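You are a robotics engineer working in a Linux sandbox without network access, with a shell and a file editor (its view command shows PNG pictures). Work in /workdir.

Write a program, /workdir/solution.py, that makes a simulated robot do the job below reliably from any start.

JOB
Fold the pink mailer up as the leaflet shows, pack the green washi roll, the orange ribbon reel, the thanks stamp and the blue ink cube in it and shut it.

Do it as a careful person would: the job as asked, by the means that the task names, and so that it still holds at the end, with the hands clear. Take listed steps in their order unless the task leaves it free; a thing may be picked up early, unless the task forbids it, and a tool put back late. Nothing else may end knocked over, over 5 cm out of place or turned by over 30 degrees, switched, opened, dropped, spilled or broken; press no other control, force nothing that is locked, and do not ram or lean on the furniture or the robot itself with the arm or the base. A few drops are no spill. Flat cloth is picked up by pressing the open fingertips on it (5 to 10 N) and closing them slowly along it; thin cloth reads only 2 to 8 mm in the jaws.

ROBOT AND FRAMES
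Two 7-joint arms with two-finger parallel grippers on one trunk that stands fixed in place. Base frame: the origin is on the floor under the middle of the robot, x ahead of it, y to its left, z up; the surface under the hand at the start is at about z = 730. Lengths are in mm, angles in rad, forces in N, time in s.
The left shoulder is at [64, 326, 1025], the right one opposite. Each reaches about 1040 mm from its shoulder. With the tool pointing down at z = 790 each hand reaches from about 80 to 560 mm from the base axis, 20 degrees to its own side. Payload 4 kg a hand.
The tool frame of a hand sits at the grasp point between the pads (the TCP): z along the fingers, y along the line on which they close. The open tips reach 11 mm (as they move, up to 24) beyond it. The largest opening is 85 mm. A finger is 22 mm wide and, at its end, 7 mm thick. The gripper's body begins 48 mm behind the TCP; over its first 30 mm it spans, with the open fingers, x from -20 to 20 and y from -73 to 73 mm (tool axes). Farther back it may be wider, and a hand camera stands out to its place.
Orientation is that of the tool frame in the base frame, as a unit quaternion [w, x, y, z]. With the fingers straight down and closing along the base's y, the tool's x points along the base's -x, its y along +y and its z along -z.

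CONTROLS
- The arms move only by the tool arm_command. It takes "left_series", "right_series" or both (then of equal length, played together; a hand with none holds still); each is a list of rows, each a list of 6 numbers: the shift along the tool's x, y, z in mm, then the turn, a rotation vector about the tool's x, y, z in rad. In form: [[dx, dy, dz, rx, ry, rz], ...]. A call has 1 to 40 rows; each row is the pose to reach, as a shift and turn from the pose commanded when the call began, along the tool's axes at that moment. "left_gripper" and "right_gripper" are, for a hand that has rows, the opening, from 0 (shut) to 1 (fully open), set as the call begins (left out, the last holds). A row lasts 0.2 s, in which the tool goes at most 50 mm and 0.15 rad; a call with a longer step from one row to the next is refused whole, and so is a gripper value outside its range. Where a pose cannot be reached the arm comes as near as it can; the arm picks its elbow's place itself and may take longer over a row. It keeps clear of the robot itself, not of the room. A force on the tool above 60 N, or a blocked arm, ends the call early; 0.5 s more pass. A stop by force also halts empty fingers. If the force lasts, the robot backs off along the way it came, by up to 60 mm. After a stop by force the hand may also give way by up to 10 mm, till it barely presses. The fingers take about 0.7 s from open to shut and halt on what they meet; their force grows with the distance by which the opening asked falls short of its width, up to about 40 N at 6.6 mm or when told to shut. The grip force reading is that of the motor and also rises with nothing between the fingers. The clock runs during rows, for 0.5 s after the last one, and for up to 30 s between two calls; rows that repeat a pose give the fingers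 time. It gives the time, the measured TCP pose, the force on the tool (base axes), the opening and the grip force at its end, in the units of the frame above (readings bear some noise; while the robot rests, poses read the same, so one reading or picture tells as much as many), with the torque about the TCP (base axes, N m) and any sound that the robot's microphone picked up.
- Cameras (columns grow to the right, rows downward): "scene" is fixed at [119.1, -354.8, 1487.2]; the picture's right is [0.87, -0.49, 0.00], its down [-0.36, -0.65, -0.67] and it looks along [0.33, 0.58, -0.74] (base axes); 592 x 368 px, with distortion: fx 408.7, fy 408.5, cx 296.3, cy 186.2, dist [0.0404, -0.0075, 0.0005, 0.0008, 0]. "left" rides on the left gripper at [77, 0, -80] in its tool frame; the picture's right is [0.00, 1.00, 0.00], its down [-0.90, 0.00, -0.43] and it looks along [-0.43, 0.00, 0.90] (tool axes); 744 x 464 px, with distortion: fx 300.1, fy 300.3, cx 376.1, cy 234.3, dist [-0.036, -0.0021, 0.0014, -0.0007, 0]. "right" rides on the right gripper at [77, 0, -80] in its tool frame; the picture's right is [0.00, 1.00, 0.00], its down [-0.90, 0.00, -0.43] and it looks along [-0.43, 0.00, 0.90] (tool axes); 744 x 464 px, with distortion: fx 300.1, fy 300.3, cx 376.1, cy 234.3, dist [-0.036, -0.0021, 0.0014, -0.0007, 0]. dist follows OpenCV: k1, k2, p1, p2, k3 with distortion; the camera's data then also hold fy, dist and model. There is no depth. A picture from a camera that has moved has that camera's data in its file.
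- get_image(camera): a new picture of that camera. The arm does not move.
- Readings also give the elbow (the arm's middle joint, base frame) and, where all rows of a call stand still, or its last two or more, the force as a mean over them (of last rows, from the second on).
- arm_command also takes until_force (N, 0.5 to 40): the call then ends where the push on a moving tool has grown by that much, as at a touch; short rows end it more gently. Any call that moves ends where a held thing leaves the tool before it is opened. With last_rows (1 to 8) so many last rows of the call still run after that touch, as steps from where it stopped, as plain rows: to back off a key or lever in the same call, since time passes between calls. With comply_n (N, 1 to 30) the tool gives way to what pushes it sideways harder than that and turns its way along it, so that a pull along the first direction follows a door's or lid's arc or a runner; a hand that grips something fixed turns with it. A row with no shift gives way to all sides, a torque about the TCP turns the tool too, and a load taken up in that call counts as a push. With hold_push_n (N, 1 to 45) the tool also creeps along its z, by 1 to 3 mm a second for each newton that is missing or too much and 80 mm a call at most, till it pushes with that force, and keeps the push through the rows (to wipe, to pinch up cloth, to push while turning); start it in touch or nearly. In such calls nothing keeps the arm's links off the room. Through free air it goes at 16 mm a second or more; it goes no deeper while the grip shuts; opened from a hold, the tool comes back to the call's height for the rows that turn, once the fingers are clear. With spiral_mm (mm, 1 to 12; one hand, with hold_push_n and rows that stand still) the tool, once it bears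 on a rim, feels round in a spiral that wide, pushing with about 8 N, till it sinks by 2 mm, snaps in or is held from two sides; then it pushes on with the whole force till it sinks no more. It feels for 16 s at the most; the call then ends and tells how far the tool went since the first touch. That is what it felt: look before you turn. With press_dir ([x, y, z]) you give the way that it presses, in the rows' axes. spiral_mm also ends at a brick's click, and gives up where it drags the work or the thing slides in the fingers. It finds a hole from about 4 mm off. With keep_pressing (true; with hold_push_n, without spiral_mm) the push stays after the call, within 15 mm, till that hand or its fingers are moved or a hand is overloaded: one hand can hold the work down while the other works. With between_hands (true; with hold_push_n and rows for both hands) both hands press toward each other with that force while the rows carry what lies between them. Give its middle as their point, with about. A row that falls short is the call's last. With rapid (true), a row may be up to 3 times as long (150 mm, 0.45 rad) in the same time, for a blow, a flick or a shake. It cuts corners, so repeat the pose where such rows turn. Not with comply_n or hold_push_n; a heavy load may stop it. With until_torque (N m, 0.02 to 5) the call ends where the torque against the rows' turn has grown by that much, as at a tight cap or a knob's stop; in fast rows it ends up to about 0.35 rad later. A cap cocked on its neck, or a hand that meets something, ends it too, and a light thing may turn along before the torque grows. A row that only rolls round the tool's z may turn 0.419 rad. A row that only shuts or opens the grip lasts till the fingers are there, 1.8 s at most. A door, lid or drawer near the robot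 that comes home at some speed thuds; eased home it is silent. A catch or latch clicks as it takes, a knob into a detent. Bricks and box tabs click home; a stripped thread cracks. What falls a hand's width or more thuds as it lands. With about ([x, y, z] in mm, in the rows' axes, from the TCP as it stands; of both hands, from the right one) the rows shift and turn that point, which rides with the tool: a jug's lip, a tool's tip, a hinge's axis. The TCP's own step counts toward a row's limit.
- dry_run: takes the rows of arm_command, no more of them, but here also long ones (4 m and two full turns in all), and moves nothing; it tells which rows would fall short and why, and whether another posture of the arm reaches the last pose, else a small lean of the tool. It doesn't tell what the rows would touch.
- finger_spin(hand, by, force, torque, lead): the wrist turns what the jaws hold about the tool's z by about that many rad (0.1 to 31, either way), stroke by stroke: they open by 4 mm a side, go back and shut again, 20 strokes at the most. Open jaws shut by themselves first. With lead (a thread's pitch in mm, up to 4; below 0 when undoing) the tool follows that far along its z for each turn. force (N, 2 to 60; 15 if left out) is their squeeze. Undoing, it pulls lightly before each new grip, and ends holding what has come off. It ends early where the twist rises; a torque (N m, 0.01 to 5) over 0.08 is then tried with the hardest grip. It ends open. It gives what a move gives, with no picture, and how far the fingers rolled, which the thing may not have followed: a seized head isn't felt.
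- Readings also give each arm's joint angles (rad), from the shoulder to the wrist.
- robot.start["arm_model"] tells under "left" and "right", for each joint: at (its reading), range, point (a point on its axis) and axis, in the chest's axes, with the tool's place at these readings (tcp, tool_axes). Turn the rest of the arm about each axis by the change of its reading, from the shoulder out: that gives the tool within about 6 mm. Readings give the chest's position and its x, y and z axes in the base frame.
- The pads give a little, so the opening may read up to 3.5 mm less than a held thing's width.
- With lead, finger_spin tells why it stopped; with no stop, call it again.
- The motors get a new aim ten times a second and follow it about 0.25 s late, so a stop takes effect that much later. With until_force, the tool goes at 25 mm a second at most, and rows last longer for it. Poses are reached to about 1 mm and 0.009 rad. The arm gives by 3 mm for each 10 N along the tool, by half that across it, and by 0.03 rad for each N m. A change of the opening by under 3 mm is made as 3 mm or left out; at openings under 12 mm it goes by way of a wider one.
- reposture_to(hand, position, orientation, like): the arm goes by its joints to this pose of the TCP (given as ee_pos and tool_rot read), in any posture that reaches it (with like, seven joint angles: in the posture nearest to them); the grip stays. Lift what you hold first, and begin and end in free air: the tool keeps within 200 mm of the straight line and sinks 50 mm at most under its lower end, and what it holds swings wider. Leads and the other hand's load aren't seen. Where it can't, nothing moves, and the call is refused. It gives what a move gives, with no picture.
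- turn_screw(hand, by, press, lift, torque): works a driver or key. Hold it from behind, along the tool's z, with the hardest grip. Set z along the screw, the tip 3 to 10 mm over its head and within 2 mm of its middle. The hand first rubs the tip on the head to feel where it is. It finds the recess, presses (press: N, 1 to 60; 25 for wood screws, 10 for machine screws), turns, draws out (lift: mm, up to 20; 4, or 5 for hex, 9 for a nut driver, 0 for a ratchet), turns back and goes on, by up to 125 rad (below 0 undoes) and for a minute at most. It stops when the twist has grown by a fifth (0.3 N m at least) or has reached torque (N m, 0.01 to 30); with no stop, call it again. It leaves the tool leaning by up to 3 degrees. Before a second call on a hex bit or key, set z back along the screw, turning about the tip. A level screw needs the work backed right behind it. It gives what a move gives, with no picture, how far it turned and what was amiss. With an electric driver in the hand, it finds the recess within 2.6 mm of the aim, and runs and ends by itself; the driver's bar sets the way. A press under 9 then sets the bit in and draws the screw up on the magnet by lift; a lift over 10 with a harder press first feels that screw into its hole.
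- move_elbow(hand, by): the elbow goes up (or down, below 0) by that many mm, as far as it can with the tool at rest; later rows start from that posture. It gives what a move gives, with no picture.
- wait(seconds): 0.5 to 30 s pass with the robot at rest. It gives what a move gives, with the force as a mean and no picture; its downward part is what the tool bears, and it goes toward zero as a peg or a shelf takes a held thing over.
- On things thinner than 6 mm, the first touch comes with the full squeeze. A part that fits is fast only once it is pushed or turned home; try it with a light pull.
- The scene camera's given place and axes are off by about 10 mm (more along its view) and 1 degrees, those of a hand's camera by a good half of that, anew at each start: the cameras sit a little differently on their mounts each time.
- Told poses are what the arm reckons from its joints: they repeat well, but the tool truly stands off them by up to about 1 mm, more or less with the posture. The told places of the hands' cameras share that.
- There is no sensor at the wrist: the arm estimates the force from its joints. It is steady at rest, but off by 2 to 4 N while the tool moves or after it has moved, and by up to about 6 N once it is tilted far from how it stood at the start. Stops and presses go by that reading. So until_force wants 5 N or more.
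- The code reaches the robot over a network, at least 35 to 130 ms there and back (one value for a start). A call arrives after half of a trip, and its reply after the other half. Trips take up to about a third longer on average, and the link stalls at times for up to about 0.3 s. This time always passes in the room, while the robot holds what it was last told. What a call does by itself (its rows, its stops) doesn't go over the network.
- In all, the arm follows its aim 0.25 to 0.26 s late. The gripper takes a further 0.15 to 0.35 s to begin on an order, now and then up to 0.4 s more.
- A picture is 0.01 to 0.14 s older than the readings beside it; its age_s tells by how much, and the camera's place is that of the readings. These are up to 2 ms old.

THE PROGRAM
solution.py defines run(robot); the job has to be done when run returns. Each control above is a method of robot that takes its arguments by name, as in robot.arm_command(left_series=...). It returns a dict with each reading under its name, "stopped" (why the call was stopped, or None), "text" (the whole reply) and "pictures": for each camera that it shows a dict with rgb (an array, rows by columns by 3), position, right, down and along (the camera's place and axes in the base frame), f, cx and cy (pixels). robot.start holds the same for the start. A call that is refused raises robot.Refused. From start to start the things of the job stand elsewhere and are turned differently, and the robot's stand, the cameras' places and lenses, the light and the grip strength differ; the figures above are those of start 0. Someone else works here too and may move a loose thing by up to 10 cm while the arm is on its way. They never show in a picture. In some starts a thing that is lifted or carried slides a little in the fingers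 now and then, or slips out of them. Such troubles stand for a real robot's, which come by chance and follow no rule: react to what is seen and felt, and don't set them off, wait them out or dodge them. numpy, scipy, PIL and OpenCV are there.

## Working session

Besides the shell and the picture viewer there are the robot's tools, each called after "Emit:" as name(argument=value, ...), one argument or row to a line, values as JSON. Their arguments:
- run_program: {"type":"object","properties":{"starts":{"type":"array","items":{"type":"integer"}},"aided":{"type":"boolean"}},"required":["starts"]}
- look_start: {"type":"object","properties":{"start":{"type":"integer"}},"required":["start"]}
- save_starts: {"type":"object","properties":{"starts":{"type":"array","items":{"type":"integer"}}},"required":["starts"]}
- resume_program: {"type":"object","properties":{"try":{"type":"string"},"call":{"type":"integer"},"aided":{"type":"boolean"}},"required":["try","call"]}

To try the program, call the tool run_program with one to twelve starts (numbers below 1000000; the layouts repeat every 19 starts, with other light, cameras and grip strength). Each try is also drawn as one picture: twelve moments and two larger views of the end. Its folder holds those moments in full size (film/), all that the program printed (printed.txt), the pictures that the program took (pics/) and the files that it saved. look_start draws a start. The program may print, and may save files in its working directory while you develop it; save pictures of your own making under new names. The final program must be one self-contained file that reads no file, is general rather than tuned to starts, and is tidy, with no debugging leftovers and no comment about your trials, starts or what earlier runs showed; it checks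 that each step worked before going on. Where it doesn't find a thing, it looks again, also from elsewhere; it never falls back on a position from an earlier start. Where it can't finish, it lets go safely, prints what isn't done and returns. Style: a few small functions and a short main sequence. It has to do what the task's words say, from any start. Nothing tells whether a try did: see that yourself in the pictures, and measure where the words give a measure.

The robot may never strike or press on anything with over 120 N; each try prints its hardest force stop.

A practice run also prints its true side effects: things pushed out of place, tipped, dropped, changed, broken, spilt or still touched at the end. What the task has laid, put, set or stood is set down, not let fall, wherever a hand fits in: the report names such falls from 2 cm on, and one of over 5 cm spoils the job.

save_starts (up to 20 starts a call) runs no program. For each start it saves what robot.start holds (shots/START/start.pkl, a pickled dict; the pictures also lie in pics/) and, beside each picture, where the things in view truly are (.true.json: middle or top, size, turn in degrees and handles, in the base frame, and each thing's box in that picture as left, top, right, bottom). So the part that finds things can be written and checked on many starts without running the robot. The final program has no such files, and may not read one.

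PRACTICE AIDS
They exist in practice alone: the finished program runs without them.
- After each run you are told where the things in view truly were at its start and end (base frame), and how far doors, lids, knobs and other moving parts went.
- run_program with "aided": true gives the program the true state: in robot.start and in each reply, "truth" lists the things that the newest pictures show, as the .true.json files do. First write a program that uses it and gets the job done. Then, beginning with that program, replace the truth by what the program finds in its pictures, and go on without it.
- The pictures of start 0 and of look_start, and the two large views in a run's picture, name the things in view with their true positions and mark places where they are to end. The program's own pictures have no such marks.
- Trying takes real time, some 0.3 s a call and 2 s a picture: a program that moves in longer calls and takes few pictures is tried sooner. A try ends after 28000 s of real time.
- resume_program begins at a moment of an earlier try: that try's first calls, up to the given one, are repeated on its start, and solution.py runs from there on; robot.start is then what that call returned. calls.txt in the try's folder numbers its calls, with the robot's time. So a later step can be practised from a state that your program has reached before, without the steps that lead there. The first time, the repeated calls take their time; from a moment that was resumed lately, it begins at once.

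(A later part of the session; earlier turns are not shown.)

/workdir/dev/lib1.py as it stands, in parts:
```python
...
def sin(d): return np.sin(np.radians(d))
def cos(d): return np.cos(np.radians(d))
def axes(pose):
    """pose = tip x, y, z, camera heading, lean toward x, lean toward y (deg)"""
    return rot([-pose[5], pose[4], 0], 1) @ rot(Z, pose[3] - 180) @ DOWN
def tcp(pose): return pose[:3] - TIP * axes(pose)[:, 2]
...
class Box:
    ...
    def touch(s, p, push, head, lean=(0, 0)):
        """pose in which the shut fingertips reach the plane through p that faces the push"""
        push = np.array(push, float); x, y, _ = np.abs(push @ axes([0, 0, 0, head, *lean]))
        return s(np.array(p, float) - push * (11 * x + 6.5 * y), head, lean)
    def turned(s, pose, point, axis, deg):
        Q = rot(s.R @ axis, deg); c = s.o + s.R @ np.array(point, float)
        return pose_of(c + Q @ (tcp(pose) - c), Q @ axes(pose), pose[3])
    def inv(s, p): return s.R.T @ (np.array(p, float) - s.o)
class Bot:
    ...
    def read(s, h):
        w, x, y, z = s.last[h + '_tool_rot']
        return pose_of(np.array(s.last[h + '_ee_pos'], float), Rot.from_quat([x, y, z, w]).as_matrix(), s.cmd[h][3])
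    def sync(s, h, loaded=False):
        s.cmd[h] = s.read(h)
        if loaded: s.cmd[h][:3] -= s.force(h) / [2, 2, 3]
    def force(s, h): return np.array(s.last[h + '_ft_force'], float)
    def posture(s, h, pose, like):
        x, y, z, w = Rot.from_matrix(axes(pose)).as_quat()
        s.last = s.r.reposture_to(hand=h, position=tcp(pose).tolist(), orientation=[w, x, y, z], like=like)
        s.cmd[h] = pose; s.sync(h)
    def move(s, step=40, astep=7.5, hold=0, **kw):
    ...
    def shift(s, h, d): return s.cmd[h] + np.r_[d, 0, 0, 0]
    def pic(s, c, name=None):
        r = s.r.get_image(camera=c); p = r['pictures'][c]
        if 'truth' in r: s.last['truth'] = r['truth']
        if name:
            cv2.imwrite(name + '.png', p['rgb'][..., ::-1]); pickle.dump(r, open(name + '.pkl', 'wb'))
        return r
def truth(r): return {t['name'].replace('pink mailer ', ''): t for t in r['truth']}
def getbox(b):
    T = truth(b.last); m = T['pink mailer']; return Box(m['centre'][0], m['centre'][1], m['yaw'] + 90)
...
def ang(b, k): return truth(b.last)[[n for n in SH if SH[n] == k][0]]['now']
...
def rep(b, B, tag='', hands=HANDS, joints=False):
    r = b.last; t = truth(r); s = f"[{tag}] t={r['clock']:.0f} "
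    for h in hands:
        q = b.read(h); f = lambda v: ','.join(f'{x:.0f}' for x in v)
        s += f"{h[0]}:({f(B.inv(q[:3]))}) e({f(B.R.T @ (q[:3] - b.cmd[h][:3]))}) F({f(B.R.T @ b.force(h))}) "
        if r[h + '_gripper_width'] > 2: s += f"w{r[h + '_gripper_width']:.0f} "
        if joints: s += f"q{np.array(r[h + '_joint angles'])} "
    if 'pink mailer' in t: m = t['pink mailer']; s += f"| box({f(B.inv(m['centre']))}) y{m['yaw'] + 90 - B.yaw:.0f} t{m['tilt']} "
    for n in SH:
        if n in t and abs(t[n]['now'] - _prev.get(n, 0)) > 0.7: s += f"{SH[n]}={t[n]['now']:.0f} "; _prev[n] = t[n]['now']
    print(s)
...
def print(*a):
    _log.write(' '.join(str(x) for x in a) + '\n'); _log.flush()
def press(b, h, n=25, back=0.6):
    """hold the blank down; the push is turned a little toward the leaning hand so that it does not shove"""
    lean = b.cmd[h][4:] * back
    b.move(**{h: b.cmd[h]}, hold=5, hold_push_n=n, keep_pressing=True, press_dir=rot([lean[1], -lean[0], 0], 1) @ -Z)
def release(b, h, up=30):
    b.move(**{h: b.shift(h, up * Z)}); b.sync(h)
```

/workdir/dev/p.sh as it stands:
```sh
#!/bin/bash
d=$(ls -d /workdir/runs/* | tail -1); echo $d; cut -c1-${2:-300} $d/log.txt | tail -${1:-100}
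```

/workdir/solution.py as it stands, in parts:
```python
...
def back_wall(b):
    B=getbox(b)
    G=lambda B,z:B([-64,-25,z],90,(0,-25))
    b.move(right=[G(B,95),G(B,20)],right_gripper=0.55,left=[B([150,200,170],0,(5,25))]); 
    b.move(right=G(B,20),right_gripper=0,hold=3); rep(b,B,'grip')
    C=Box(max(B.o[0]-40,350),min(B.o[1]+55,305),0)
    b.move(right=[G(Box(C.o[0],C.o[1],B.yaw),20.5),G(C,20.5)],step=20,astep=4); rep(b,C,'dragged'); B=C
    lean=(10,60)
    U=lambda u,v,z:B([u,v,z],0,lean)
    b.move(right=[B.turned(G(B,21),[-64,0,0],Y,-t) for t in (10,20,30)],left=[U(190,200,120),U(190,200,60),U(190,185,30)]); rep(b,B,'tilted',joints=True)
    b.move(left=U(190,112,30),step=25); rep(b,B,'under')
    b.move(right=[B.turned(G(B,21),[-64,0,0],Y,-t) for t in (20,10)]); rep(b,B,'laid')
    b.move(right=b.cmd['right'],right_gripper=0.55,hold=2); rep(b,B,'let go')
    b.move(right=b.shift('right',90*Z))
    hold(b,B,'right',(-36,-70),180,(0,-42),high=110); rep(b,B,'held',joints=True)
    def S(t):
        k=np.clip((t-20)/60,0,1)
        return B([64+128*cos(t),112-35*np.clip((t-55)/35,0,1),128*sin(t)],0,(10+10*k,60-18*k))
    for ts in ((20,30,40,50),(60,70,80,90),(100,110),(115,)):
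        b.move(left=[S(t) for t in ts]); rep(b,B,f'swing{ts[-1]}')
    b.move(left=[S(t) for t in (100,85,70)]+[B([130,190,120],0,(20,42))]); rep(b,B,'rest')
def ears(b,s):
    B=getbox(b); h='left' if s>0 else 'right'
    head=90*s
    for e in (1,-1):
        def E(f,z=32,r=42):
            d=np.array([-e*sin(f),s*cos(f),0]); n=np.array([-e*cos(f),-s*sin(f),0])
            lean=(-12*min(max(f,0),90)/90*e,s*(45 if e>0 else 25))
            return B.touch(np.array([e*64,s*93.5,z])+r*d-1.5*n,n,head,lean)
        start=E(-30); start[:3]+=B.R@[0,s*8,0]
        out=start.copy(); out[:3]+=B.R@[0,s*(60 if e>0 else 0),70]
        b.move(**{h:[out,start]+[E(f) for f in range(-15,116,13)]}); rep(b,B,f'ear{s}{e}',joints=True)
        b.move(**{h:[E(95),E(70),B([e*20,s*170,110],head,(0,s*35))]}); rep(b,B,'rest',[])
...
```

Emit:
run_program(
  starts=[9],
  aided=true,
)

```text
start 9: the program crashed; ended at 92 s after 30 calls; force stops 0; side effects: swap box is still touched; swap box front is still touched; picture: runs/014_start9/film.png
truly, at the start (base frame, mm): pink mailer middle [407.0, 60.0, 731.0], turned -109.0 degrees; green washi roll middle [322.0, -369.0, 743.0], turned 170.0 degrees; pink mailer inside top [411.0, 59.0, 733.0], turned -109.0 degrees; orange ribbon reel middle [425.0, -286.0, 743.0], turned -30.0 degrees; thanks stamp middle [407.0, -384.0, 743.0], turned -4.0 degrees; blue ink cube middle [340.0, -271.0, 743.0], turned -16.0 degrees; pink mailer back wall middle [497.0, 29.0, 731.0], turned to -0.0 degrees (shut 90.0, open 0.0); pink mailer right back ear middle [455.0, -87.0, 731.0], turned to 0.0 degrees (shut 90.0, open 0.0); bamboo tray middle [373.0, -328.0, 737.0], turned -10.0 degrees; pink mailer right outer wall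 middle [364.0, -63.0, 731.0], turned to 0.0 degrees (shut 90.0, open 0.0); pink mailer lid middle [586.0, -2.0, 731.0], turned to -0.0 degrees (shut 90.0, open 0.0); pink mailer left back ear middle [536.0, 146.0, 731.0], turned to 0.0 degrees (shut 90.0, open 0.0); pink mailer right lid wing middle [551.0, -107.0, 731.0], turned to 0.0 degrees (shut 90.0, open 0.0); pink mailer right wall top middle [353.0, -96.0, 731.0], turned to 0.0 degrees (shut 90.0, open 0.0); pink mailer front wall middle [317.0, 91.0, 731.0], turned to 0.0 degrees (shut 90.0, open 0.0); pink mailer left outer wall middle [450.0, 183.0, 731.0], turned to 0.0 degrees (shut 90.0, open 0.0)
truly, at the end (base frame, mm): pink mailer middle [411.0, 58.0, 732.0], turned -108.0 degrees; green washi roll middle [322.0, -369.0, 743.0], turned 170.0 degrees; pink mailer inside top [415.0, 56.0, 734.0], turned -108.0 degrees; orange ribbon reel middle [425.0, -286.0, 743.0], turned -30.0 degrees; thanks stamp middle [407.0, -384.0, 743.0], turned -4.0 degrees; blue ink cube middle [340.0, -271.0, 743.0], turned -16.0 degrees; pink mailer front wall middle [320.0, 88.0, 732.0], turned to 1.6 degrees (shut 90.0, open 0.0); pink mailer right front ear middle [283.0, -30.0, 732.0], turned to 0.0 degrees (shut 90.0, open 0.0); pink mailer right outer wall middle [370.0, -66.0, 732.0], turned to 0.2 degrees (shut 90.0, open 0.0); pink mailer right wall top middle [359.0, -99.0, 732.0], turned to -0.0 degrees (shut 90.0, open 0.0); pink mailer left inner wall middle [473.0, 247.0, 733.0], turned to -0.0 degrees (shut 90.0, open 0.0); pink mailer left wall top middle [463.0, 214.0, 732.0], turned to -0.0 degrees (shut 90.0, open 0.0); pink mailer left outer wall middle [452.0, 181.0, 732.0], turned to 0.2 degrees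 (shut 90.0, open 0.0); pink mailer right inner wall middle [348.0, -131.0, 732.0], turned to -0.0 degrees (shut 90.0, open 0.0); pink mailer left back ear middle [539.0, 145.0, 733.0], turned to 0.0 degrees (shut 90.0, open 0.0); pink mailer back wall middle [502.0, 28.0, 733.0], turned to -0.5 degrees (shut 90.0, open 0.0)
truly, parts that move: pink mailer back wall turns from 90 (shut) to 0 (open) degrees: -0 at the start, -0.5 to -0 on the way, -0.5 at the end; pink mailer right back ear turns from 90 (shut) to 0 (open) degrees: 0 at the start, 0 to 0 on the way, 0 at the end; pink mailer right outer wall turns from 90 (shut) to 0 (open) degrees: 0 at the start, 0 to 0.4 on the way, 0.2 at the end; pink mailer lid turns from 90 (shut) to 0 (open) degrees: -0 at the start, -0 to -0 on the way, -0 at the end; pink mailer left back ear turns from 90 (shut) to 0 (open) degrees: 0 at the start, 0 to 0 on the way, 0 at the end; pink mailer right lid wing turns from 90 (shut) to 0 (open) degrees: 0 at the start, 0 to 0 on the way, 0 at the end; pink mailer right wall top turns from 90 (shut) to 0 (open) degrees: 0 at the start, 0 to 0 on the way, -0 at the end; pink mailer front wall turns from 90 (shut) to 0 (open) degrees: 0 at the start, 0 to 6.4 on the way, 1.6 at the end
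Traceback (most recent call last):
  File "solution.py", line 176, in run
    front_wall(b); back_wall(b); all_ears(b)
                                 ~~~~~~~~^^^
  File "solution.py", line 168, in all_ears
    ears(b,1)
    ~~~~^^^^^
  File "solution.py", line 166, in ears
    b.move(**{h:[E(95),E(70),B([e*20,s*170,110],head,(0,s*35))]}); rep(b,B,'rest',[])
                                                                   ~~~^^^^^^^^^^^^^^^
  File "solution.py", line 98, in rep
    if 'pink mailer' in t: m = t['pink mailer']; s += f"| box({f(B.inv(m['centre']))}) y{m['yaw'] + 90 - B.yaw:.0f} t{m['tilt']} "
                                                               ^
UnboundLocalError: cannot access local variable 'f' where it is not associated with a value
```

```bash
cd /workdir; dev/p.sh 60 260
```

```text
/workdir/runs/014_start9
[held] t=27 l:(32,-10,7) e(-0,-0,-3) F(-8,2,29) r:(-141,-30,17) e(-1,0,1) F(-2,0,0) | box(0,0,1) y0 t0 
[dip] t=29 l:(35,-10,7) e(3,0,-3) F(-4,2,28) r:(-130,-30,0) e(-6,-0,8) F(-10,-4,18) | box(3,0,1) y0 t0 
[lift] t=32 l:(37,-10,7) e(5,0,-3) F(-2,1,29) r:(-81,-29,55) e(0,0,0) F(1,1,0) | box(4,-1,1) y1 t0 F=6 
[over] t=34 l:(37,-10,7) e(5,0,-3) F(-2,1,29) r:(-44,-31,42) e(1,0,0) F(-1,2,0) | box(4,-1,1) y1 t0 
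[rest] t=36 l:(37,-10,7) e(5,0,-3) F(-2,1,28) r:(-91,-33,45) e(0,-1,0) F(0,1,0) | box(4,-1,1) y1 t0 
[again] t=48 l:(37,-10,7) e(5,0,-3) F(-2,1,29) r:(-44,-32,41) e(1,-0,-0) F(-0,1,0) | box(4,-1,1) y1 t0 
[rest] t=49 l:(37,-10,7) e(5,-0,-3) F(-2,1,29) r:(-91,-32,45) e(0,0,0) F(-0,0,0) | box(4,-1,1) y1 t0 
[rest] t=52 l:(37,-10,7) e(5,-0,-3) F(-2,1,29) r:(-86,-33,100) e(0,0,0) F(0,1,0) | box(4,-1,1) y1 t0 
[grip] t=59 l:(151,201,170) e(1,1,0) F(1,-1,-1) r:(-64,-25,19) e(0,0,-1) F(0,3,1) | box(0,0,1) y0 t0 
[dragged] t=61 l:(246,89,171) e(1,0,1) F(1,-2,-2) r:(-63,-25,20) e(1,-0,-0) F(0,2,1) | box(40,-55,1) y-18 t0 
[tilted] t=65 l:(191,185,32) e(1,-0,2) F(0,2,-1) q[-0.3  1.2  0.2  1.2 -0.9  1.6  0.9] r:(-75,-25,18) e(-0,0,-1) F(0,2,0) q[ 0.7  1.  -0.8  2.4 -0.9 -1.1  1.5] | box(40,-55,1) y-18 t0 
[under] t=67 l:(191,113,31) e(1,1,1) F(2,1,-2) r:(-74,-25,18) e(0,0,-0) F(0,2,-0) | box(40,-55,1) y-18 t0 
[laid] t=69 l:(191,113,31) e(1,1,1) F(2,1,-2) r:(-67,-25,20) e(0,0,-0) F(-0,1,1) | box(40,-55,1) y-18 t0 
[let go] t=70 l:(191,113,31) e(1,1,1) F(2,1,-2) r:(-67,-25,21) e(1,0,-0) F(-0,2,0) w47 | box(40,-55,1) y-18 t0 
[held] t=78 l:(191,113,31) e(1,1,1) F(1,0,-1) q[-0.2  1.2  0.1  1.3 -1.   1.5  0.9] r:(-36,-71,6) e(-0,-1,-4) F(-1,9,28) q[-0.   1.1 -0.7  2.3  0.2 -0.3  2.6] | box(40,-55,2) y-18 t1 F=2 
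[swing50] t=80 l:(148,112,99) e(1,0,1) F(1,0,-2) r:(-36,-71,6) e(-0,-1,-4) F(-1,9,28) | box(40,-55,2) y-18 t1 
[swing90] t=82 l:(65,77,129) e(1,-0,1) F(2,-1,-3) r:(-36,-71,6) e(-0,-1,-4) F(-1,9,28) | box(40,-55,2) y-18 t1 
[swing110] t=82 l:(22,77,121) e(2,0,1) F(1,-0,-3) r:(-36,-71,6) e(-0,-1,-4) F(-1,9,28) | box(40,-55,2) y-18 t1 
[swing115] t=83 l:(11,77,117) e(1,-0,1) F(1,-1,-0) r:(-36,-71,6) e(-0,-1,-4) F(-1,8,28) | box(40,-55,2) y-18 t1 
[rest] t=85 l:(132,190,121) e(2,0,1) F(1,-1,-3) r:(-36,-71,6) e(-0,-1,-4) F(-0,8,28) | box(40,-55,2) y-18 t1 
[ear11] t=91 l:(23,86,32) e(1,1,0) F(-0,1,-2) q[ 0.2  0.9  0.4  2.  -1.3  1.2 -0. ] r:(-67,-39,6) e(1,-1,-4) F(-3,7,28) q[-0.1  1.1 -0.7  2.3  0.2 -0.3  2.6] | box(0,0,2) y0 t1 
```

```bash
cd /workdir; sed -i "s/        q = b.read(h); f = lambda v: ','.join(f'{x:.0f}' for x in v)/        q = b.read(h)/; s/    r = b.last; t = truth(r); s = f\"\[{tag}\]/    f = lambda v: ','.join(f'{x:.0f}' for x in v)\n    r = b.last; t = truth(r); s = f\"[{tag}]/" dev/lib1.py; cat runs/014_start9/calls.txt | head -12 | cut -c1-200
cat > dev/e1.py <<'E'
def run(robot):
    b=Bot(robot); B=getbox(b)
    H=lambda z:B([32,-10,z],30,(20,15))
    P=lambda u,z,lean=8:B([u,-30,z],90,(lean,0),(0,6.5,0))
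    b.move(left=[H(100),H(10)],right=[P(-134,120),P(-134,15)],left_gripper=0,right_gripper=0)
    press(b,'left',28,0.2); rep(b,B,'held')
    b.move(right=[P(-134,2),P(-134,-1.5),P(-127,-1.5),P(-122,-1.5),P(-117,-1.5),P(-117,-1.5),P(-117,-5),P(-117,-9)],hold=1); rep(b,B,'dip')
    for t in (0,3,7,12,16,20,24,28,32,36,40,45,50,55):
        b.move(right=P(-64-62.5*cos(t)+10,62.5*sin(t)-1))
        q=B.inv(b.read('right')[:3]+axes(b.read('right'))@[0,6.5,0]); th=ang(b,'F'); c=B.inv(truth(b.last)['pink mailer']['centre'])
        print(f"{t} th{th:.1f} bite {1.5+62.5*sin(th)-1.5*cos(th)-q[2]:.1f} pen {q[0]-(c[0]-64-62.5*cos(th)-1.5*sin(th)):.1f} F{B.R.T@b.force('right')} {c}")
        if th<t-12: break
    b.pic('right','r0')
    b.move(right=b.shift('right',B.R@[-40,0,0]),step=10)
    for i in range(3): rep(b,B,'rest',[]); b.last=b.r.wait(seconds=2)
E
cat dev/lib1.py dev/e1.py > solution.py
```

```text
1 9.2 s reposture_to
2 21.9 s reposture_to
3 25.0 s arm_command
4 26.8 s arm_command
5 29.3 s arm_command
6 32.5 s arm_command
7 34.2 s arm_command
8 35.6 s arm_command
9 37.3 s arm_command
10 47.9 s wait
11 49.4 s arm_command
12 52.5 s arm_command
```

Emit:
resume_program(
  try="runs/014_start9",
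  call=2,
  aided=true,
)

```text
start 9: the program ran to its end; ended at 44 s after 14 calls; force stops 0; side effects: swap box is still touched; picture: runs/015_start9/film.png
truly, at the start (base frame, mm): pink mailer middle [407.0, 60.0, 731.0], turned -109.0 degrees; green washi roll middle [322.0, -369.0, 743.0], turned 170.0 degrees; pink mailer inside top [411.0, 59.0, 733.0], turned -109.0 degrees; orange ribbon reel middle [425.0, -286.0, 743.0], turned -30.0 degrees; thanks stamp middle [407.0, -384.0, 743.0], turned -4.0 degrees; blue ink cube middle [340.0, -271.0, 743.0], turned -16.0 degrees; pink mailer back wall middle [497.0, 29.0, 731.0], turned to -0.0 degrees (shut 90.0, open 0.0); pink mailer right back ear middle [455.0, -87.0, 731.0], turned to 0.0 degrees (shut 90.0, open 0.0); bamboo tray middle [373.0, -328.0, 737.0], turned -10.0 degrees; pink mailer right outer wall middle [364.0, -63.0, 731.0], turned to 0.0 degrees (shut 90.0, open 0.0); pink mailer lid middle [586.0, -2.0, 731.0], turned to -0.0 degrees (shut 90.0, open 0.0); pink mailer left back ear middle [536.0, 146.0, 731.0], turned to 0.0 degrees (shut 90.0, open 0.0); pink mailer right lid wing middle [551.0, -107.0, 731.0], turned to 0.0 degrees (shut 90.0, open 0.0); pink mailer right wall top middle [353.0, -96.0, 731.0], turned to 0.0 degrees (shut 90.0, open 0.0); pink mailer front wall middle [317.0, 91.0, 731.0], turned to 0.0 degrees (shut 90.0, open 0.0); pink mailer left outer wall middle [450.0, 183.0, 731.0], turned to 0.0 degrees (shut 90.0, open 0.0)
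truly, at the end (base frame, mm): pink mailer middle [411.0, 58.0, 731.0], turned -109.0 degrees; green washi roll middle [322.0, -369.0, 743.0], turned 170.0 degrees; pink mailer inside top [415.0, 57.0, 733.0], turned -109.0 degrees; orange ribbon reel middle [425.0, -286.0, 743.0], turned -30.0 degrees; thanks stamp middle [407.0, -384.0, 743.0], turned -4.0 degrees; blue ink cube middle [340.0, -271.0, 743.0], turned -16.0 degrees; pink mailer back wall middle [501.0, 28.0, 731.0], turned to 0.0 degrees (shut 90.0, open 0.0); pink mailer front wall middle [321.0, 89.0, 732.0], turned to 0.2 degrees (shut 90.0, open 0.0); pink mailer right front ear middle [282.0, -28.0, 732.0], turned to 0.0 degrees (shut 90.0, open 0.0); pink mailer right back ear middle [460.0, -89.0, 732.0], turned to 0.0 degrees (shut 90.0, open 0.0); pink mailer right outer wall middle [369.0, -65.0, 732.0], turned to 0.2 degrees (shut 90.0, open 0.0); pink mailer left back ear middle [540.0, 145.0, 732.0], turned to 0.0 degrees (shut 90.0, open 0.0); pink mailer left outer wall middle [453.0, 182.0, 732.0], turned to 0.0 degrees (shut 90.0, open 0.0); pink mailer lid middle [590.0, -2.0, 732.0], turned to -0.0 degrees (shut 90.0, open 0.0); pink mailer right wall top middle [358.0, -98.0, 732.0], turned to -0.0 degrees (shut 90.0, open 0.0); pink mailer left front ear middle [361.0, 206.0, 732.0], turned to 0.0 degrees (shut 90.0, open 0.0)
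truly, parts that move: pink mailer back wall turns from 90 (shut) to 0 (open) degrees: -0 at the start, -0 to 0.1 on the way, 0 at the end; pink mailer right back ear turns from 90 (shut) to 0 (open) degrees: 0 at the start, 0 to 0 on the way, 0 at the end; pink mailer right outer wall turns from 90 (shut) to 0 (open) degrees: 0 at the start, 0 to 0.2 on the way, 0.2 at the end; pink mailer lid turns from 90 (shut) to 0 (open) degrees: -0 at the start, -0.1 to -0 on the way, -0 at the end; pink mailer left back ear turns from 90 (shut) to 0 (open) degrees: 0 at the start, 0 to 0 on the way, 0 at the end; pink mailer right lid wing turns from 90 (shut) to 0 (open) degrees: 0 at the start, 0 to 0 on the way, 0 at the end; pink mailer right wall top turns from 90 (shut) to 0 (open) degrees: 0 at the start, 0 to 0 on the way, -0 at the end; pink mailer front wall turns from 90 (shut) to 0 (open) degrees: 0 at the start, 0 to 14 on the way, 0.2 at the end
```

```bash
cd /workdir; dev/p.sh 60 260
```

```text
/workdir/runs/015_start9
[held] t=27 l:(32,-10,7) e(-0,-0,-3) F(-7,2,28) r:(-141,-30,17) e(-0,-0,1) F(-2,0,1) | box(0,0,1) y0 t0 
[dip] t=29 l:(35,-10,7) e(3,-0,-3) F(-4,2,27) r:(-129,-30,0) e(-6,-0,8) F(-9,-4,19) | box(3,0,1) y0 t0 
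0 th0.1 bite 0.6 pen 0.4 F[-9.5  0.5  2.1] [3.2 0.  1. ]
3 th2.0 bite 0.3 pen -0.0 F[-8.9  0.6  0.6] [4.1 0.4 1. ]
7 th5.7 bite 0.6 pen 0.3 F[-8.4 -1.1 -1.5] [4.1 0.4 1. ]
12 th10.3 bite 0.5 pen 0.6 F[-8.3 -1.1 -2.6] [4.1 0.4 1. ]
16 th14.0 bite 0.3 pen 0.9 F[-7.9  0.6 -2. ] [4.1 0.4 1. ]
20 th0.2 bite -20.5 pen 9.4 F[-0.9  0.8  0.2] [ 4.4 -0.6  1. ]
[rest] t=36 | box(4,-1,1) y0 t0 
[rest] t=39 | box(4,-1,1) y0 t0 
[rest] t=42 | box(4,-1,1) y0 t0 
```

```bash
cd /workdir
cat >> dev/lib1.py <<'E'
def short(w):
    """how far the tips fall short of their shut place at an opening"""
    return 57 * (1 - np.sqrt(1 - ((w / 2 - 5) / 57) ** 2)) - .2
E
cat > dev/e1.py <<'E'
def run(robot):
    b=Bot(robot); B=getbox(b)
    H=lambda z:B([40,-10,z],30,(25,15))
    W=55
    P=lambda u,z,lean=-4.5:B([u,-30,z],90,(lean,0),(0,-W/2,-short(W)))
    b.move(left=[H(100),H(10)],right=[P(-134,120),P(-134,15)],left_gripper=0,right_gripper=W/85)
    press(b,'left',28,0); rep(b,B,'held')
    b.move(right=[P(-134,2),P(-134,-.5)]); rep(b,B,'down')
    b.move(right=[P(-127,-.5),P(-122,-.5),P(-119,-.5)],hold=1); rep(b,B,'pre')
    for t in (3,8,14,20,28,36,45,55,70,85):
        b.move(right=P(-64-55*cos(t),55*sin(t)+1))
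        q=B.inv(b.read('right')[:3]+axes(b.read('right'))@[0,-W/2,-short(W)]); th=ang(b,'F'); c=B.inv(truth(b.last)['pink mailer']['centre'])
        print(f"{t} th{th:.1f} bite {1.5+62.5*sin(th)-1.5*cos(th)-q[2]:.1f} pen {q[0]-(c[0]-64-62.5*cos(th)-1.5*sin(th)):.1f} F{B.R.T@b.force('right')} {c}")
        if t==3: b.pic('right','r0'); b.pic('scene')
        if th<t-12: break
    b.move(right=b.shift('right',B.R@[-10,0,60]),step=10)
    for i in range(2): rep(b,B,'rest',[]); b.last=b.r.wait(seconds=2)
E
cat dev/lib1.py dev/e1.py > solution.py
```

```text
(no output)
```

Emit:
resume_program(
  try="runs/014_start9",
  call=2,
  aided=true,
)

```text
start 9: the program ran to its end; ended at 41 s after 13 calls; force stops 0; side effects: swap box is still touched; picture: runs/016_start9/film.png
truly, at the start (base frame, mm): pink mailer middle [407.0, 60.0, 731.0], turned -109.0 degrees; green washi roll middle [322.0, -369.0, 743.0], turned 170.0 degrees; pink mailer inside top [411.0, 59.0, 733.0], turned -109.0 degrees; orange ribbon reel middle [425.0, -286.0, 743.0], turned -30.0 degrees; thanks stamp middle [407.0, -384.0, 743.0], turned -4.0 degrees; blue ink cube middle [340.0, -271.0, 743.0], turned -16.0 degrees; pink mailer back wall middle [497.0, 29.0, 731.0], turned to -0.0 degrees (shut 90.0, open 0.0); pink mailer right back ear middle [455.0, -87.0, 731.0], turned to 0.0 degrees (shut 90.0, open 0.0); bamboo tray middle [373.0, -328.0, 737.0], turned -10.0 degrees; pink mailer right outer wall middle [364.0, -63.0, 731.0], turned to 0.0 degrees (shut 90.0, open 0.0); pink mailer lid middle [586.0, -2.0, 731.0], turned to -0.0 degrees (shut 90.0, open 0.0); pink mailer left back ear middle [536.0, 146.0, 731.0], turned to 0.0 degrees (shut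 90.0, open 0.0); pink mailer right lid wing middle [551.0, -107.0, 731.0], turned to 0.0 degrees (shut 90.0, open 0.0); pink mailer right wall top middle [353.0, -96.0, 731.0], turned to 0.0 degrees (shut 90.0, open 0.0); pink mailer front wall middle [317.0, 91.0, 731.0], turned to 0.0 degrees (shut 90.0, open 0.0); pink mailer left outer wall middle [450.0, 183.0, 731.0], turned to 0.0 degrees (shut 90.0, open 0.0)
truly, at the end (base frame, mm): pink mailer middle [410.0, 59.0, 731.0], turned -109.0 degrees; green washi roll middle [322.0, -369.0, 743.0], turned 170.0 degrees; pink mailer inside top [413.0, 57.0, 733.0], turned -109.0 degrees; orange ribbon reel middle [425.0, -286.0, 743.0], turned -30.0 degrees; thanks stamp middle [407.0, -384.0, 743.0], turned -4.0 degrees; blue ink cube middle [340.0, -271.0, 743.0], turned -16.0 degrees; pink mailer back wall middle [500.0, 28.0, 732.0], turned to 0.1 degrees (shut 90.0, open 0.0); pink mailer front wall middle [319.0, 89.0, 732.0], turned to -0.0 degrees (shut 90.0, open 0.0); pink mailer right back ear middle [459.0, -89.0, 732.0], turned to 0.0 degrees (shut 90.0, open 0.0); pink mailer right outer wall middle [368.0, -65.0, 732.0], turned to 0.0 degrees (shut 90.0, open 0.0); pink mailer right front ear middle [281.0, -28.0, 731.0], turned to 0.0 degrees (shut 90.0, open 0.0); pink mailer left back ear middle [539.0, 145.0, 732.0], turned to 0.0 degrees (shut 90.0, open 0.0); pink mailer lid middle [589.0, -2.0, 732.0], turned to -0.1 degrees (shut 90.0, open 0.0); pink mailer left outer wall middle [451.0, 182.0, 732.0], turned to 0.7 degrees (shut 90.0, open 0.0); pink mailer right wall top middle [357.0, -98.0, 732.0], turned to -0.0 degrees (shut 90.0, open 0.0); pink mailer right lid wing middle [555.0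, -107.0, 732.0], turned to 0.0 degrees (shut 90.0, open 0.0)
truly, parts that move: pink mailer back wall turns from 90 (shut) to 0 (open) degrees: -0 at the start, -0 to 0.1 on the way, 0.1 at the end; pink mailer right back ear turns from 90 (shut) to 0 (open) degrees: 0 at the start, 0 to 0 on the way, 0 at the end; pink mailer right outer wall turns from 90 (shut) to 0 (open) degrees: 0 at the start, 0 to 0 on the way, 0 at the end; pink mailer lid turns from 90 (shut) to 0 (open) degrees: -0 at the start, -0.1 to -0 on the way, -0.1 at the end; pink mailer left back ear turns from 90 (shut) to 0 (open) degrees: 0 at the start, 0 to 0 on the way, 0 at the end; pink mailer right lid wing turns from 90 (shut) to 0 (open) degrees: 0 at the start, 0 to 0 on the way, 0 at the end; pink mailer right wall top turns from 90 (shut) to 0 (open) degrees: 0 at the start, 0 to 0 on the way, -0 at the end; pink mailer front wall turns from 90 (shut) to 0 (open) degrees: 0 at the start, 0 to 10.5 on the way, -0 at the end
```

```bash
cd /workdir; dev/p.sh 60 260
```

```text
/workdir/runs/016_start9
[held] t=27 l:(40,-11,8) e(-0,-1,-2) F(-7,4,28) r:(-107,-30,14) e(-0,0,1) F(-0,0,1) w55 | box(0,0,1) y0 t0 
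[down] t=28 l:(40,-11,8) e(-0,-1,-2) F(-7,4,28) r:(-106,-30,-1) e(0,0,1) F(-0,0,4) w55 | box(0,0,1) y0 t0 
[pre] t=29 l:(41,-11,8) e(1,-1,-2) F(-3,4,27) r:(-97,-30,-2) e(-6,-0,1) F(-8,0,4) w56 | box(1,0,1) y0 t0 
3 th2.4 bite -0.8 pen 0.9 F[-6.3 -0.2  0.9] [ 2.2 -0.3  1. ]
8 th6.1 bite -0.6 pen 1.1 F[-7.   0.2 -1.2] [ 2.2 -0.3  1. ]
14 th10.5 bite -1.0 pen 0.3 F[-6.4  0.8 -1.1] [3.2 0.  2. ]
20 th-0.0 bite -20.1 pen 7.7 F[-0.4  1.1  0.2] [3.2 0.  1. ]
[rest] t=36 | box(3,0,1) y0 t0 
[rest] t=38 | box(3,0,1) y0 t0 
```

```bash
cd /workdir
cat > dev/st.py <<'E'
def hold(b,B,h,p,head,lean,n=28,back=0.2,high=150):
    b.move(**{h:[B([p[0],p[1],high],head,lean),B([p[0],p[1],30],head,lean),B([p[0],p[1],10],head,lean)],h+'_gripper':0})
    press(b,h,n,back)
def edge_lift(b,B,h,hinge,out,r,head,push,top):
    """out: unit vector from the hinge to the free edge"""
    hinge=np.array(hinge,float); out=np.array(out,float); lean=-8*out[:2]
    P=lambda d,z:B.touch(hinge+out*d+z*Z,-out,head,lean)
    b.move(**{h:[P(r+8,15),P(r+8,3),P(r+8,-.7),P(r,-.7),P(r-4,-.7),P(r-8,-.7),P(r-8,-4)]})
    down=B.R@(-out*cos(20)-Z*sin(20))
    b.move(**{h:b.cmd[h]},hold=5,hold_push_n=push,press_dir=B.R@-out); rep(b,B,'pushed')
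    b.cmd[h]=P(r,-4)
    if top<70: b.move(**{h:[P(r*cos(t),r*sin(t)) for t in np.arange(0,top+1,3)]},hold_push_n=push,press_dir=down)
    else:
        b.move(**{h:[P(r*cos(t),r*sin(t)) for t in np.arange(0,46,3)]},hold_push_n=push,press_dir=down); rep(b,B,'half')
        b.move(**{h:[P(r*cos(t),r*sin(t)) for t in np.arange(49,top+1,4)]},hold_push_n=push,press_dir=B.R@(-out*cos(65)-Z*sin(65)))
    b.sync(h,True); rep(b,B,'lifted')
    b.move(**{h:[b.shift(h,B.R@(out*8+12*Z)),b.shift(h,B.R@(out*70+20*Z))]},step=20); b.sync(h); rep(b,B,'off')
def front_wall(b):
    B=getbox(b)
    b.posture('left',np.array([450,330,980,45,0,0.]),[0,.4,0,1.5,0,1.3,1.0])
    if b.cmd['right'][3]<0: b.posture('right',np.array([420,-150,980,120,0,0.]),[0,.4,0,1.5,0,1.3,1.5])
    H=lambda z:B([32,-10,z],30,(20,15))
    b.move(left=[H(100),H(10)],right=[B([-142,-30,120],90,(8,0)),B([-142,-30,30],90,(8,0))],left_gripper=0,right_gripper=0)
    press(b,'left',28,-0.3); rep(b,B,'held')
    edge_lift(b,B,'right',(-64,-30,0),-X,62.5,90,17,57)
    B=getbox(b); t0=ang(b,'F')
    if t0<12: raise SystemExit
    P=lambda u,z:B.touch([u,-30,z],X,90,(-5,0))
    b.move(right=[P(-64-62.5*cos(t0)-16,max(62.5*sin(t0)-20,3))]+[P(-66-62.5*cos(t),max(62.5*sin(t)-20,3)) for t in np.arange(t0,91,7)]+[P(-55,42),P(-64+42*np.tan(np.radians(25))+1,42)]); rep(b,B,'over')
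    if TEST:
        p=b.cmd['right']
        b.move(right=P(-90,45),step=15); rep(b,B,'rest')
        b.move(right=p,step=10); b.last=b.r.wait(seconds=10); rep(b,B,'again')
    b.move(right=[P(-90,45),P(-85,100)],left=b.shift('left',120*Z)); b.sync('left'); rep(b,B,'rest')
def back_wall(b):
    B=getbox(b)
    G=lambda B,z:B([-64,-25,z],90,(0,-25))
    C=Box(max(B.o[0]-40,350),min(B.o[1]+55,305),0)
    b.move(right=[G(B,95),G(B,20)],right_gripper=0.55,left=[C([95,30,150],45,(12,25))]); 
    b.move(right=G(B,20),right_gripper=0,hold=3); rep(b,B,'grip')
    b.move(right=[G(Box(C.o[0],C.o[1],B.yaw),20.5),G(C,20.5)],step=20,astep=4); rep(b,C,'dragged'); B=C
    hold(b,B,'left',(95,30),45,(12,25)); rep(b,B,'held')
    def A(t):
        c=np.array([64-128*cos(t),0,128*sin(t)]); q=B.turned(G(B,20.5),[-64,0,0],Y,t*.55); q[:3]+=B.R@(c-[-64,0,0]); return q
    b.move(right=[A(t) for t in range(8,65,8)]); rep(b,B,'book',joints=True)
    b.move(right=[A(t) for t in (52,40,32)]); rep(b,B,'back')
    b.move(left=[b.shift('left',25*Z),B([150,200,150],0,(10,40))]); b.sync('left'); rep(b,B,'free')
    b.move(right=[A(t) for t in (24,16,8,0)]); rep(b,B,'laid')
    b.move(right=b.cmd['right'],right_gripper=0.55,hold=2); rep(b,B,'let go')
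    b.move(right=b.shift('right',90*Z)); B=getbox(b); t0=ang(b,'B')
    hold(b,B,'right',(-36,-70),180,(0,-42),high=110); rep(b,B,'held',joints=True)
    def S(t,out=0):
        k=np.clip((t-20)/60,0,1)
        return B([64+128*cos(t),112+out-35*np.clip((t-55)/35,0,1),max(128*sin(t),12)],0,(10+10*k,55-13*k))
    b.move(left=[S(t0-22,80),S(t0-22)]); rep(b,B,'under',joints=True)
    for ts in (np.linspace(t0-15,50,4),(60,70,80,90),(100,110),(115,)):
        b.move(left=[S(t) for t in ts]); rep(b,B,f'swing{ts[-1]}',['left'])
    b.move(left=[S(t) for t in (100,85,70)]+[B([130,190,120],0,(20,42))]); rep(b,B,'rest')
def ears(b,s):
    B=getbox(b); h='left' if s>0 else 'right'
    head=90*s
    for e in (1,-1):
        def E(f,z=32,r=42):
            d=np.array([-e*sin(f),s*cos(f),0]); n=np.array([-e*cos(f),-s*sin(f),0])
            lean=(-12*min(max(f,0),90)/90*e,s*(45 if e>0 else 25))
            return B.touch(np.array([e*64,s*93.5,z])+r*d-1.5*n,n,head,lean)
        start=E(-30); start[:3]+=B.R@[0,s*8,0]
        out=start.copy(); out[:3]+=B.R@[0,s*(60 if e>0 else 0),70]
        b.move(**{h:[out,start]+[E(f) for f in range(-15,116,13)]}); rep(b,B,f'ear{s}{e}',joints=True)
        b.move(**{h:[E(95),E(70),B([e*20,s*170,110],head,(0,s*35))]}); rep(b,B,'rest',[])
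def all_ears(b):
    ears(b,1)
    release(b,'right',120); B=getbox(b)
    hold(b,B,'left',(-10,25),150,(-8,20),20); rep(b,B,'held',joints=True)
    ears(b,-1)
    release(b,'left',120)
E
cat > dev/e1.py <<'E'
TEST=1
def run(robot):
    b=Bot(robot); b.posture=lambda *a:0
    front_wall(b); back_wall(b)
E
cat dev/lib1.py dev/st.py dev/e1.py > solution.py
```

```text
(no output)
```

Emit:
resume_program(
  try="runs/014_start9",
  call=2,
  aided=true,
)

```text
start 9: the program ran to its end; ended at 94 s after 30 calls; force stops 0; side effects: swap box is still touched; picture: runs/017_start9/film.png
truly, at the start (base frame, mm): pink mailer middle [407.0, 60.0, 731.0], turned -109.0 degrees; green washi roll middle [322.0, -369.0, 743.0], turned 170.0 degrees; pink mailer inside top [411.0, 59.0, 733.0], turned -109.0 degrees; orange ribbon reel middle [425.0, -286.0, 743.0], turned -30.0 degrees; thanks stamp middle [407.0, -384.0, 743.0], turned -4.0 degrees; blue ink cube middle [340.0, -271.0, 743.0], turned -16.0 degrees; pink mailer back wall middle [497.0, 29.0, 731.0], turned to -0.0 degrees (shut 90.0, open 0.0); pink mailer right back ear middle [455.0, -87.0, 731.0], turned to 0.0 degrees (shut 90.0, open 0.0); bamboo tray middle [373.0, -328.0, 737.0], turned -10.0 degrees; pink mailer right outer wall middle [364.0, -63.0, 731.0], turned to 0.0 degrees (shut 90.0, open 0.0); pink mailer lid middle [586.0, -2.0, 731.0], turned to -0.0 degrees (shut 90.0, open 0.0); pink mailer left back ear middle [536.0, 146.0, 731.0], turned to 0.0 degrees (shut 90.0, open 0.0); pink mailer right lid wing middle [551.0, -107.0, 731.0], turned to 0.0 degrees (shut 90.0, open 0.0); pink mailer right wall top middle [353.0, -96.0, 731.0], turned to 0.0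 degrees (shut 90.0, open 0.0); pink mailer front wall middle [317.0, 91.0, 731.0], turned to 0.0 degrees (shut 90.0, open 0.0); pink mailer left outer wall middle [450.0, 183.0, 731.0], turned to 0.0 degrees (shut 90.0, open 0.0)
truly, at the end (base frame, mm): pink mailer middle [398.0, 73.0, 731.0], turned -110.0 degrees; green washi roll middle [322.0, -369.0, 743.0], turned 170.0 degrees; pink mailer inside top [401.0, 71.0, 733.0], turned -110.0 degrees; orange ribbon reel middle [425.0, -286.0, 743.0], turned -30.0 degrees; thanks stamp middle [407.0, -384.0, 743.0], turned -4.0 degrees; blue ink cube middle [340.0, -271.0, 743.0], turned -16.0 degrees; pink mailer right outer wall middle [352.0, -49.0, 732.0], turned to 0.0 degrees (shut 90.0, open 0.0); pink mailer right front ear middle [268.0, -11.0, 741.0], turned to 0.0 degrees (shut 90.0, open 0.0); pink mailer right wall top middle [340.0, -82.0, 732.0], turned to -0.0 degrees (shut 90.0, open 0.0); pink mailer front wall middle [310.0, 105.0, 741.0], turned to 18.4 degrees (shut 90.0, open 0.0); pink mailer right inner wall middle [328.0, -114.0, 732.0], turned to -0.0 degrees (shut 90.0, open 0.0); pink mailer right back ear middle [443.0, -76.0, 732.0], turned to 0.3 degrees (shut 90.0, open 0.0); pink mailer back wall middle [487.0, 39.0, 732.0], turned to -0.0 degrees (shut 90.0, open 0.0); pink mailer left back ear middle [529.0, 156.0, 732.0], turned to 0.2 degrees (shut 90.0, open 0.0); pink mailer left lid wing middle [615.0, 110.0, 732.0], turned to 0.1 degrees (shut 90.0, open 0.0); pink mailer left inner wall middle [467.0, 259.0, 732.0], turned to -0.0 degrees (shut 90.0, open 0.0)
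truly, parts that move: pink mailer back wall turns from 90 (shut) to 0 (open) degrees: -0 at the start, -0.1 to 0.1 on the way, -0 at the end; pink mailer right back ear turns from 90 (shut) to 0 (open) degrees: 0 at the start, 0 to 0.3 on the way, 0.3 at the end; pink mailer right outer wall turns from 90 (shut) to 0 (open) degrees: 0 at the start, 0 to 0.8 on the way, 0 at the end; pink mailer lid turns from 90 (shut) to 0 (open) degrees: -0 at the start, -0.2 to -0 on the way, 0 at the end; pink mailer left back ear turns from 90 (shut) to 0 (open) degrees: 0 at the start, 0 to 0.2 on the way, 0.2 at the end; pink mailer right lid wing turns from 90 (shut) to 0 (open) degrees: 0 at the start, 0 to 0 on the way, 0 at the end; pink mailer right wall top turns from 90 (shut) to 0 (open) degrees: 0 at the start, 0 to 0 on the way, -0 at the end; pink mailer front wall turns from 90 (shut) to 0 (open) degrees: 0 at the start, 0 to 52.8 on the way, 18.4 at the end
```

```bash
cd /workdir; dev/p.sh 60 260
```

```text
/workdir/runs/017_start9
[held] t=27 l:(32,-11,7) e(-0,-1,-3) F(-4,4,30) r:(-142,-30,31) e(-0,0,1) F(-2,-0,1) | box(0,0,1) y0 t0 
[pushed] t=31 l:(32,-11,7) e(0,-1,-3) F(-2,4,28) r:(-131,-30,0) e(-6,-0,4) F(-16,-1,10) | box(1,0,1) y0 t0 
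  TEXT ["right hand out of reach, approached as far as the arm can: row 19 (row 19: the arm would meet the robot's body; short by 3.0 mm and 0.0 rad)"]
STOPPED None
[lifted] t=37 l:(38,-11,7) e(6,-1,-3) F(4,1,26) r:(-99,-32,50) e(-6,-2,3) F(-12,-4,8) | box(8,-1,1) y1 t0 F=53 
  TEXT ['right hand out of reach, approached as far as the arm can: row 1 (row 1: the arm would meet the other arm; short by 14.0 mm and 0.0 rad)']
STOPPED None
[off] t=38 l:(38,-11,7) e(6,-1,-3) F(4,1,26) r:(-99,-32,50) e(0,0,0) F(-12,-3,8) | box(8,-1,1) y1 t0 
[over] t=40 l:(32,-11,7) e(8,-2,-3) F(8,2,26) r:(-42,-28,39) e(8,2,-3) F(-0,1,-0) | box(4,0,1) y0 t0 F=24 Ro=1 
[rest] t=42 l:(32,-11,7) e(8,-2,-3) F(8,1,26) r:(-88,-29,42) e(8,1,-3) F(-1,0,0) | box(4,0,1) y0 t0 
[again] t=54 l:(32,-11,7) e(7,-2,-3) F(6,2,28) r:(-42,-29,40) e(8,1,-2) F(-1,0,0) | box(4,0,1) y0 t0 
[rest] t=56 l:(22,-12,109) e(0,0,0) F(1,-0,-1) r:(-84,-29,97) e(8,1,-3) F(-0,2,0) | box(2,-0,1) y0 t0 
[grip] t=61 l:(26,98,150) e(-0,0,0) F(0,-2,-3) r:(-55,-24,17) e(9,1,-3) F(0,2,1) | box(0,0,1) y0 t0 
[dragged] t=63 l:(95,30,150) e(-0,0,0) F(-1,-0,-3) r:(-55,-26,18) e(9,-1,-3) F(-0,2,1) | box(24,-39,2) y-21 t0 F=18 Ro=0 
[held] t=67 l:(95,30,7) e(-0,-0,-3) F(-6,1,28) r:(-55,-26,18) e(9,-1,-3) F(-1,2,1) | box(24,-39,2) y-21 t0 
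[book] t=69 l:(95,30,7) e(0,-0,-3) F(-6,1,28) q[ 0.4  0.9  0.5  1.8 -1.   1.1 -0.1] r:(27,-27,131) e(7,-2,-1) F(-1,1,0) q[ 0.5  0.9  0.   1.3 -0.7  1.3  1.2] | box(24,-39,2) y-21 t0 
[back] t=70 l:(95,30,7) e(0,-0,-3) F(-6,1,27) r:(-30,-27,85) e(9,-2,-2) F(-0,-1,1) | box(24,-39,2) y-21 t0 
[free] t=73 l:(151,202,133) e(0,0,0) F(0,-2,-1) r:(-30,-26,85) e(8,-1,-3) F(-0,1,1) | box(24,-38,2) y-21 t0 
[laid] t=74 l:(151,202,132) e(-0,0,-1) F(1,-0,-2) r:(-55,-27,17) e(9,-2,-3) F(0,2,0) | box(24,-38,2) y-21 t0 
[let go] t=76 l:(151,202,132) e(-0,0,-1) F(1,-0,-2) r:(-55,-26,18) e(9,-1,-3) F(0,2,-0) w47 | box(21,-38,2) y-20 t0 
[held] t=83 l:(39,270,132) e(-1,-0,-1) F(-0,1,-2) q[-0.1  0.9  0.4  1.4 -0.8  1.5  0.8] r:(-28,-68,6) e(8,2,-4) F(-2,0,28) q[ 0.   1.1 -0.8  2.5 -0.1 -0.9  2.6] | box(1,0,1) y0 t0 
[under] t=86 l:(184,114,12) e(1,2,-0) F(1,0,-2) q[ 0.   1.4  0.2  0.7 -0.9  1.7  0.6] r:(-28,-68,6) e(8,2,-4) F(-2,0,28) q[ 0.   1.1 -0.8  2.5 -0.1 -0.9  2.6] | box(1,0,1) y0 t0 
[swing50.0] t=88 l:(147,112,98) e(1,0,-1) F(1,0,-3) | box(1,0,1) y0 t0 
[swing90] t=90 l:(65,77,128) e(1,0,0) F(1,-2,-4) | box(1,0,1) y0 t0 
[swing110] t=91 l:(21,76,120) e(1,-1,0) F(1,-0,-1) | box(1,0,1) y0 t0 
[swing115] t=92 l:(11,76,115) e(1,-1,-1) F(2,1,-4) | box(1,0,1) y0 t0 
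[rest] t=94 l:(131,189,119) e(1,-1,-1) F(-0,-2,-4) r:(-28,-68,6) e(8,2,-4) F(-1,-0,29) | box(1,0,1) y0 t0 
```

```bash
cd /workdir; cat > dev/e1.py <<'E'
def dry(b,**way):
    a={}
    for h,rows in way.items():
        p0,R0=tcp(b.cmd[h]),axes(b.cmd[h])
        a[h+'_series']=[np.r_[R0.T@(tcp(q)-p0),Rot.from_matrix(R0.T@axes(q)).as_rotvec()].tolist() for q in rows]
    return b.r.dry_run(**a)
def run(robot):
    b=Bot(robot); out=[]
    b.move(left=np.array([420,200,900,90,0,0.]),right=np.array([420,-200,900,90,0,0.]))
    first=True
    for hl,ll,hr,lr,d in [(90,(0,0),-80,(0,0),(0,-1,0)),(0,(0,0),0,(0,0),(0,-1,0)),(90,(0,0),90,(0,0),(0,-1,0)),(0,(0,0),-80,(0,0),(0,-1,0)),
        (90,(0,20),-80,(0,-20),(0,-1,0)),(0,(0,20),0,(0,-20),(0,-1,0)),(90,(0,45),-80,(0,-45),(0,-1,0)),(0,(0,45),0,(0,-45),(0,-1,0)),(0,(0,45),0,(0,0),(0,-1,0)),(90,(0,45),-80,(0,0),(0,-1,0)),
        (30,(20,15),90,(8,0),(-1,0,0)),(0,(25,0),90,(0,0),(-1,0,0)),(0,(35,0),90,(8,0),(-1,0,0)),(30,(20,15),90,(8,-15),(-1,0,0)),(0,(30,20),90,(8,-20),(-1,0,0))]:
        L=np.array([440,80,800,hl,*ll],float); d=np.array(d,float)
        R=lambda s:np.r_[L[:3]+d*s,hr,lr]
        ds=np.arange(240,4,-6)[:39]
        r=dry(b,left=[L]*40,right=[R(300)]+[R(s) for s in ds])
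        if first: print(r); first=False
        print(hl,ll,hr,lr,d,r['text'][:230].replace('\n',' '))
E
cat dev/lib1.py dev/e1.py > solution.py
```

```text
(no output)
```

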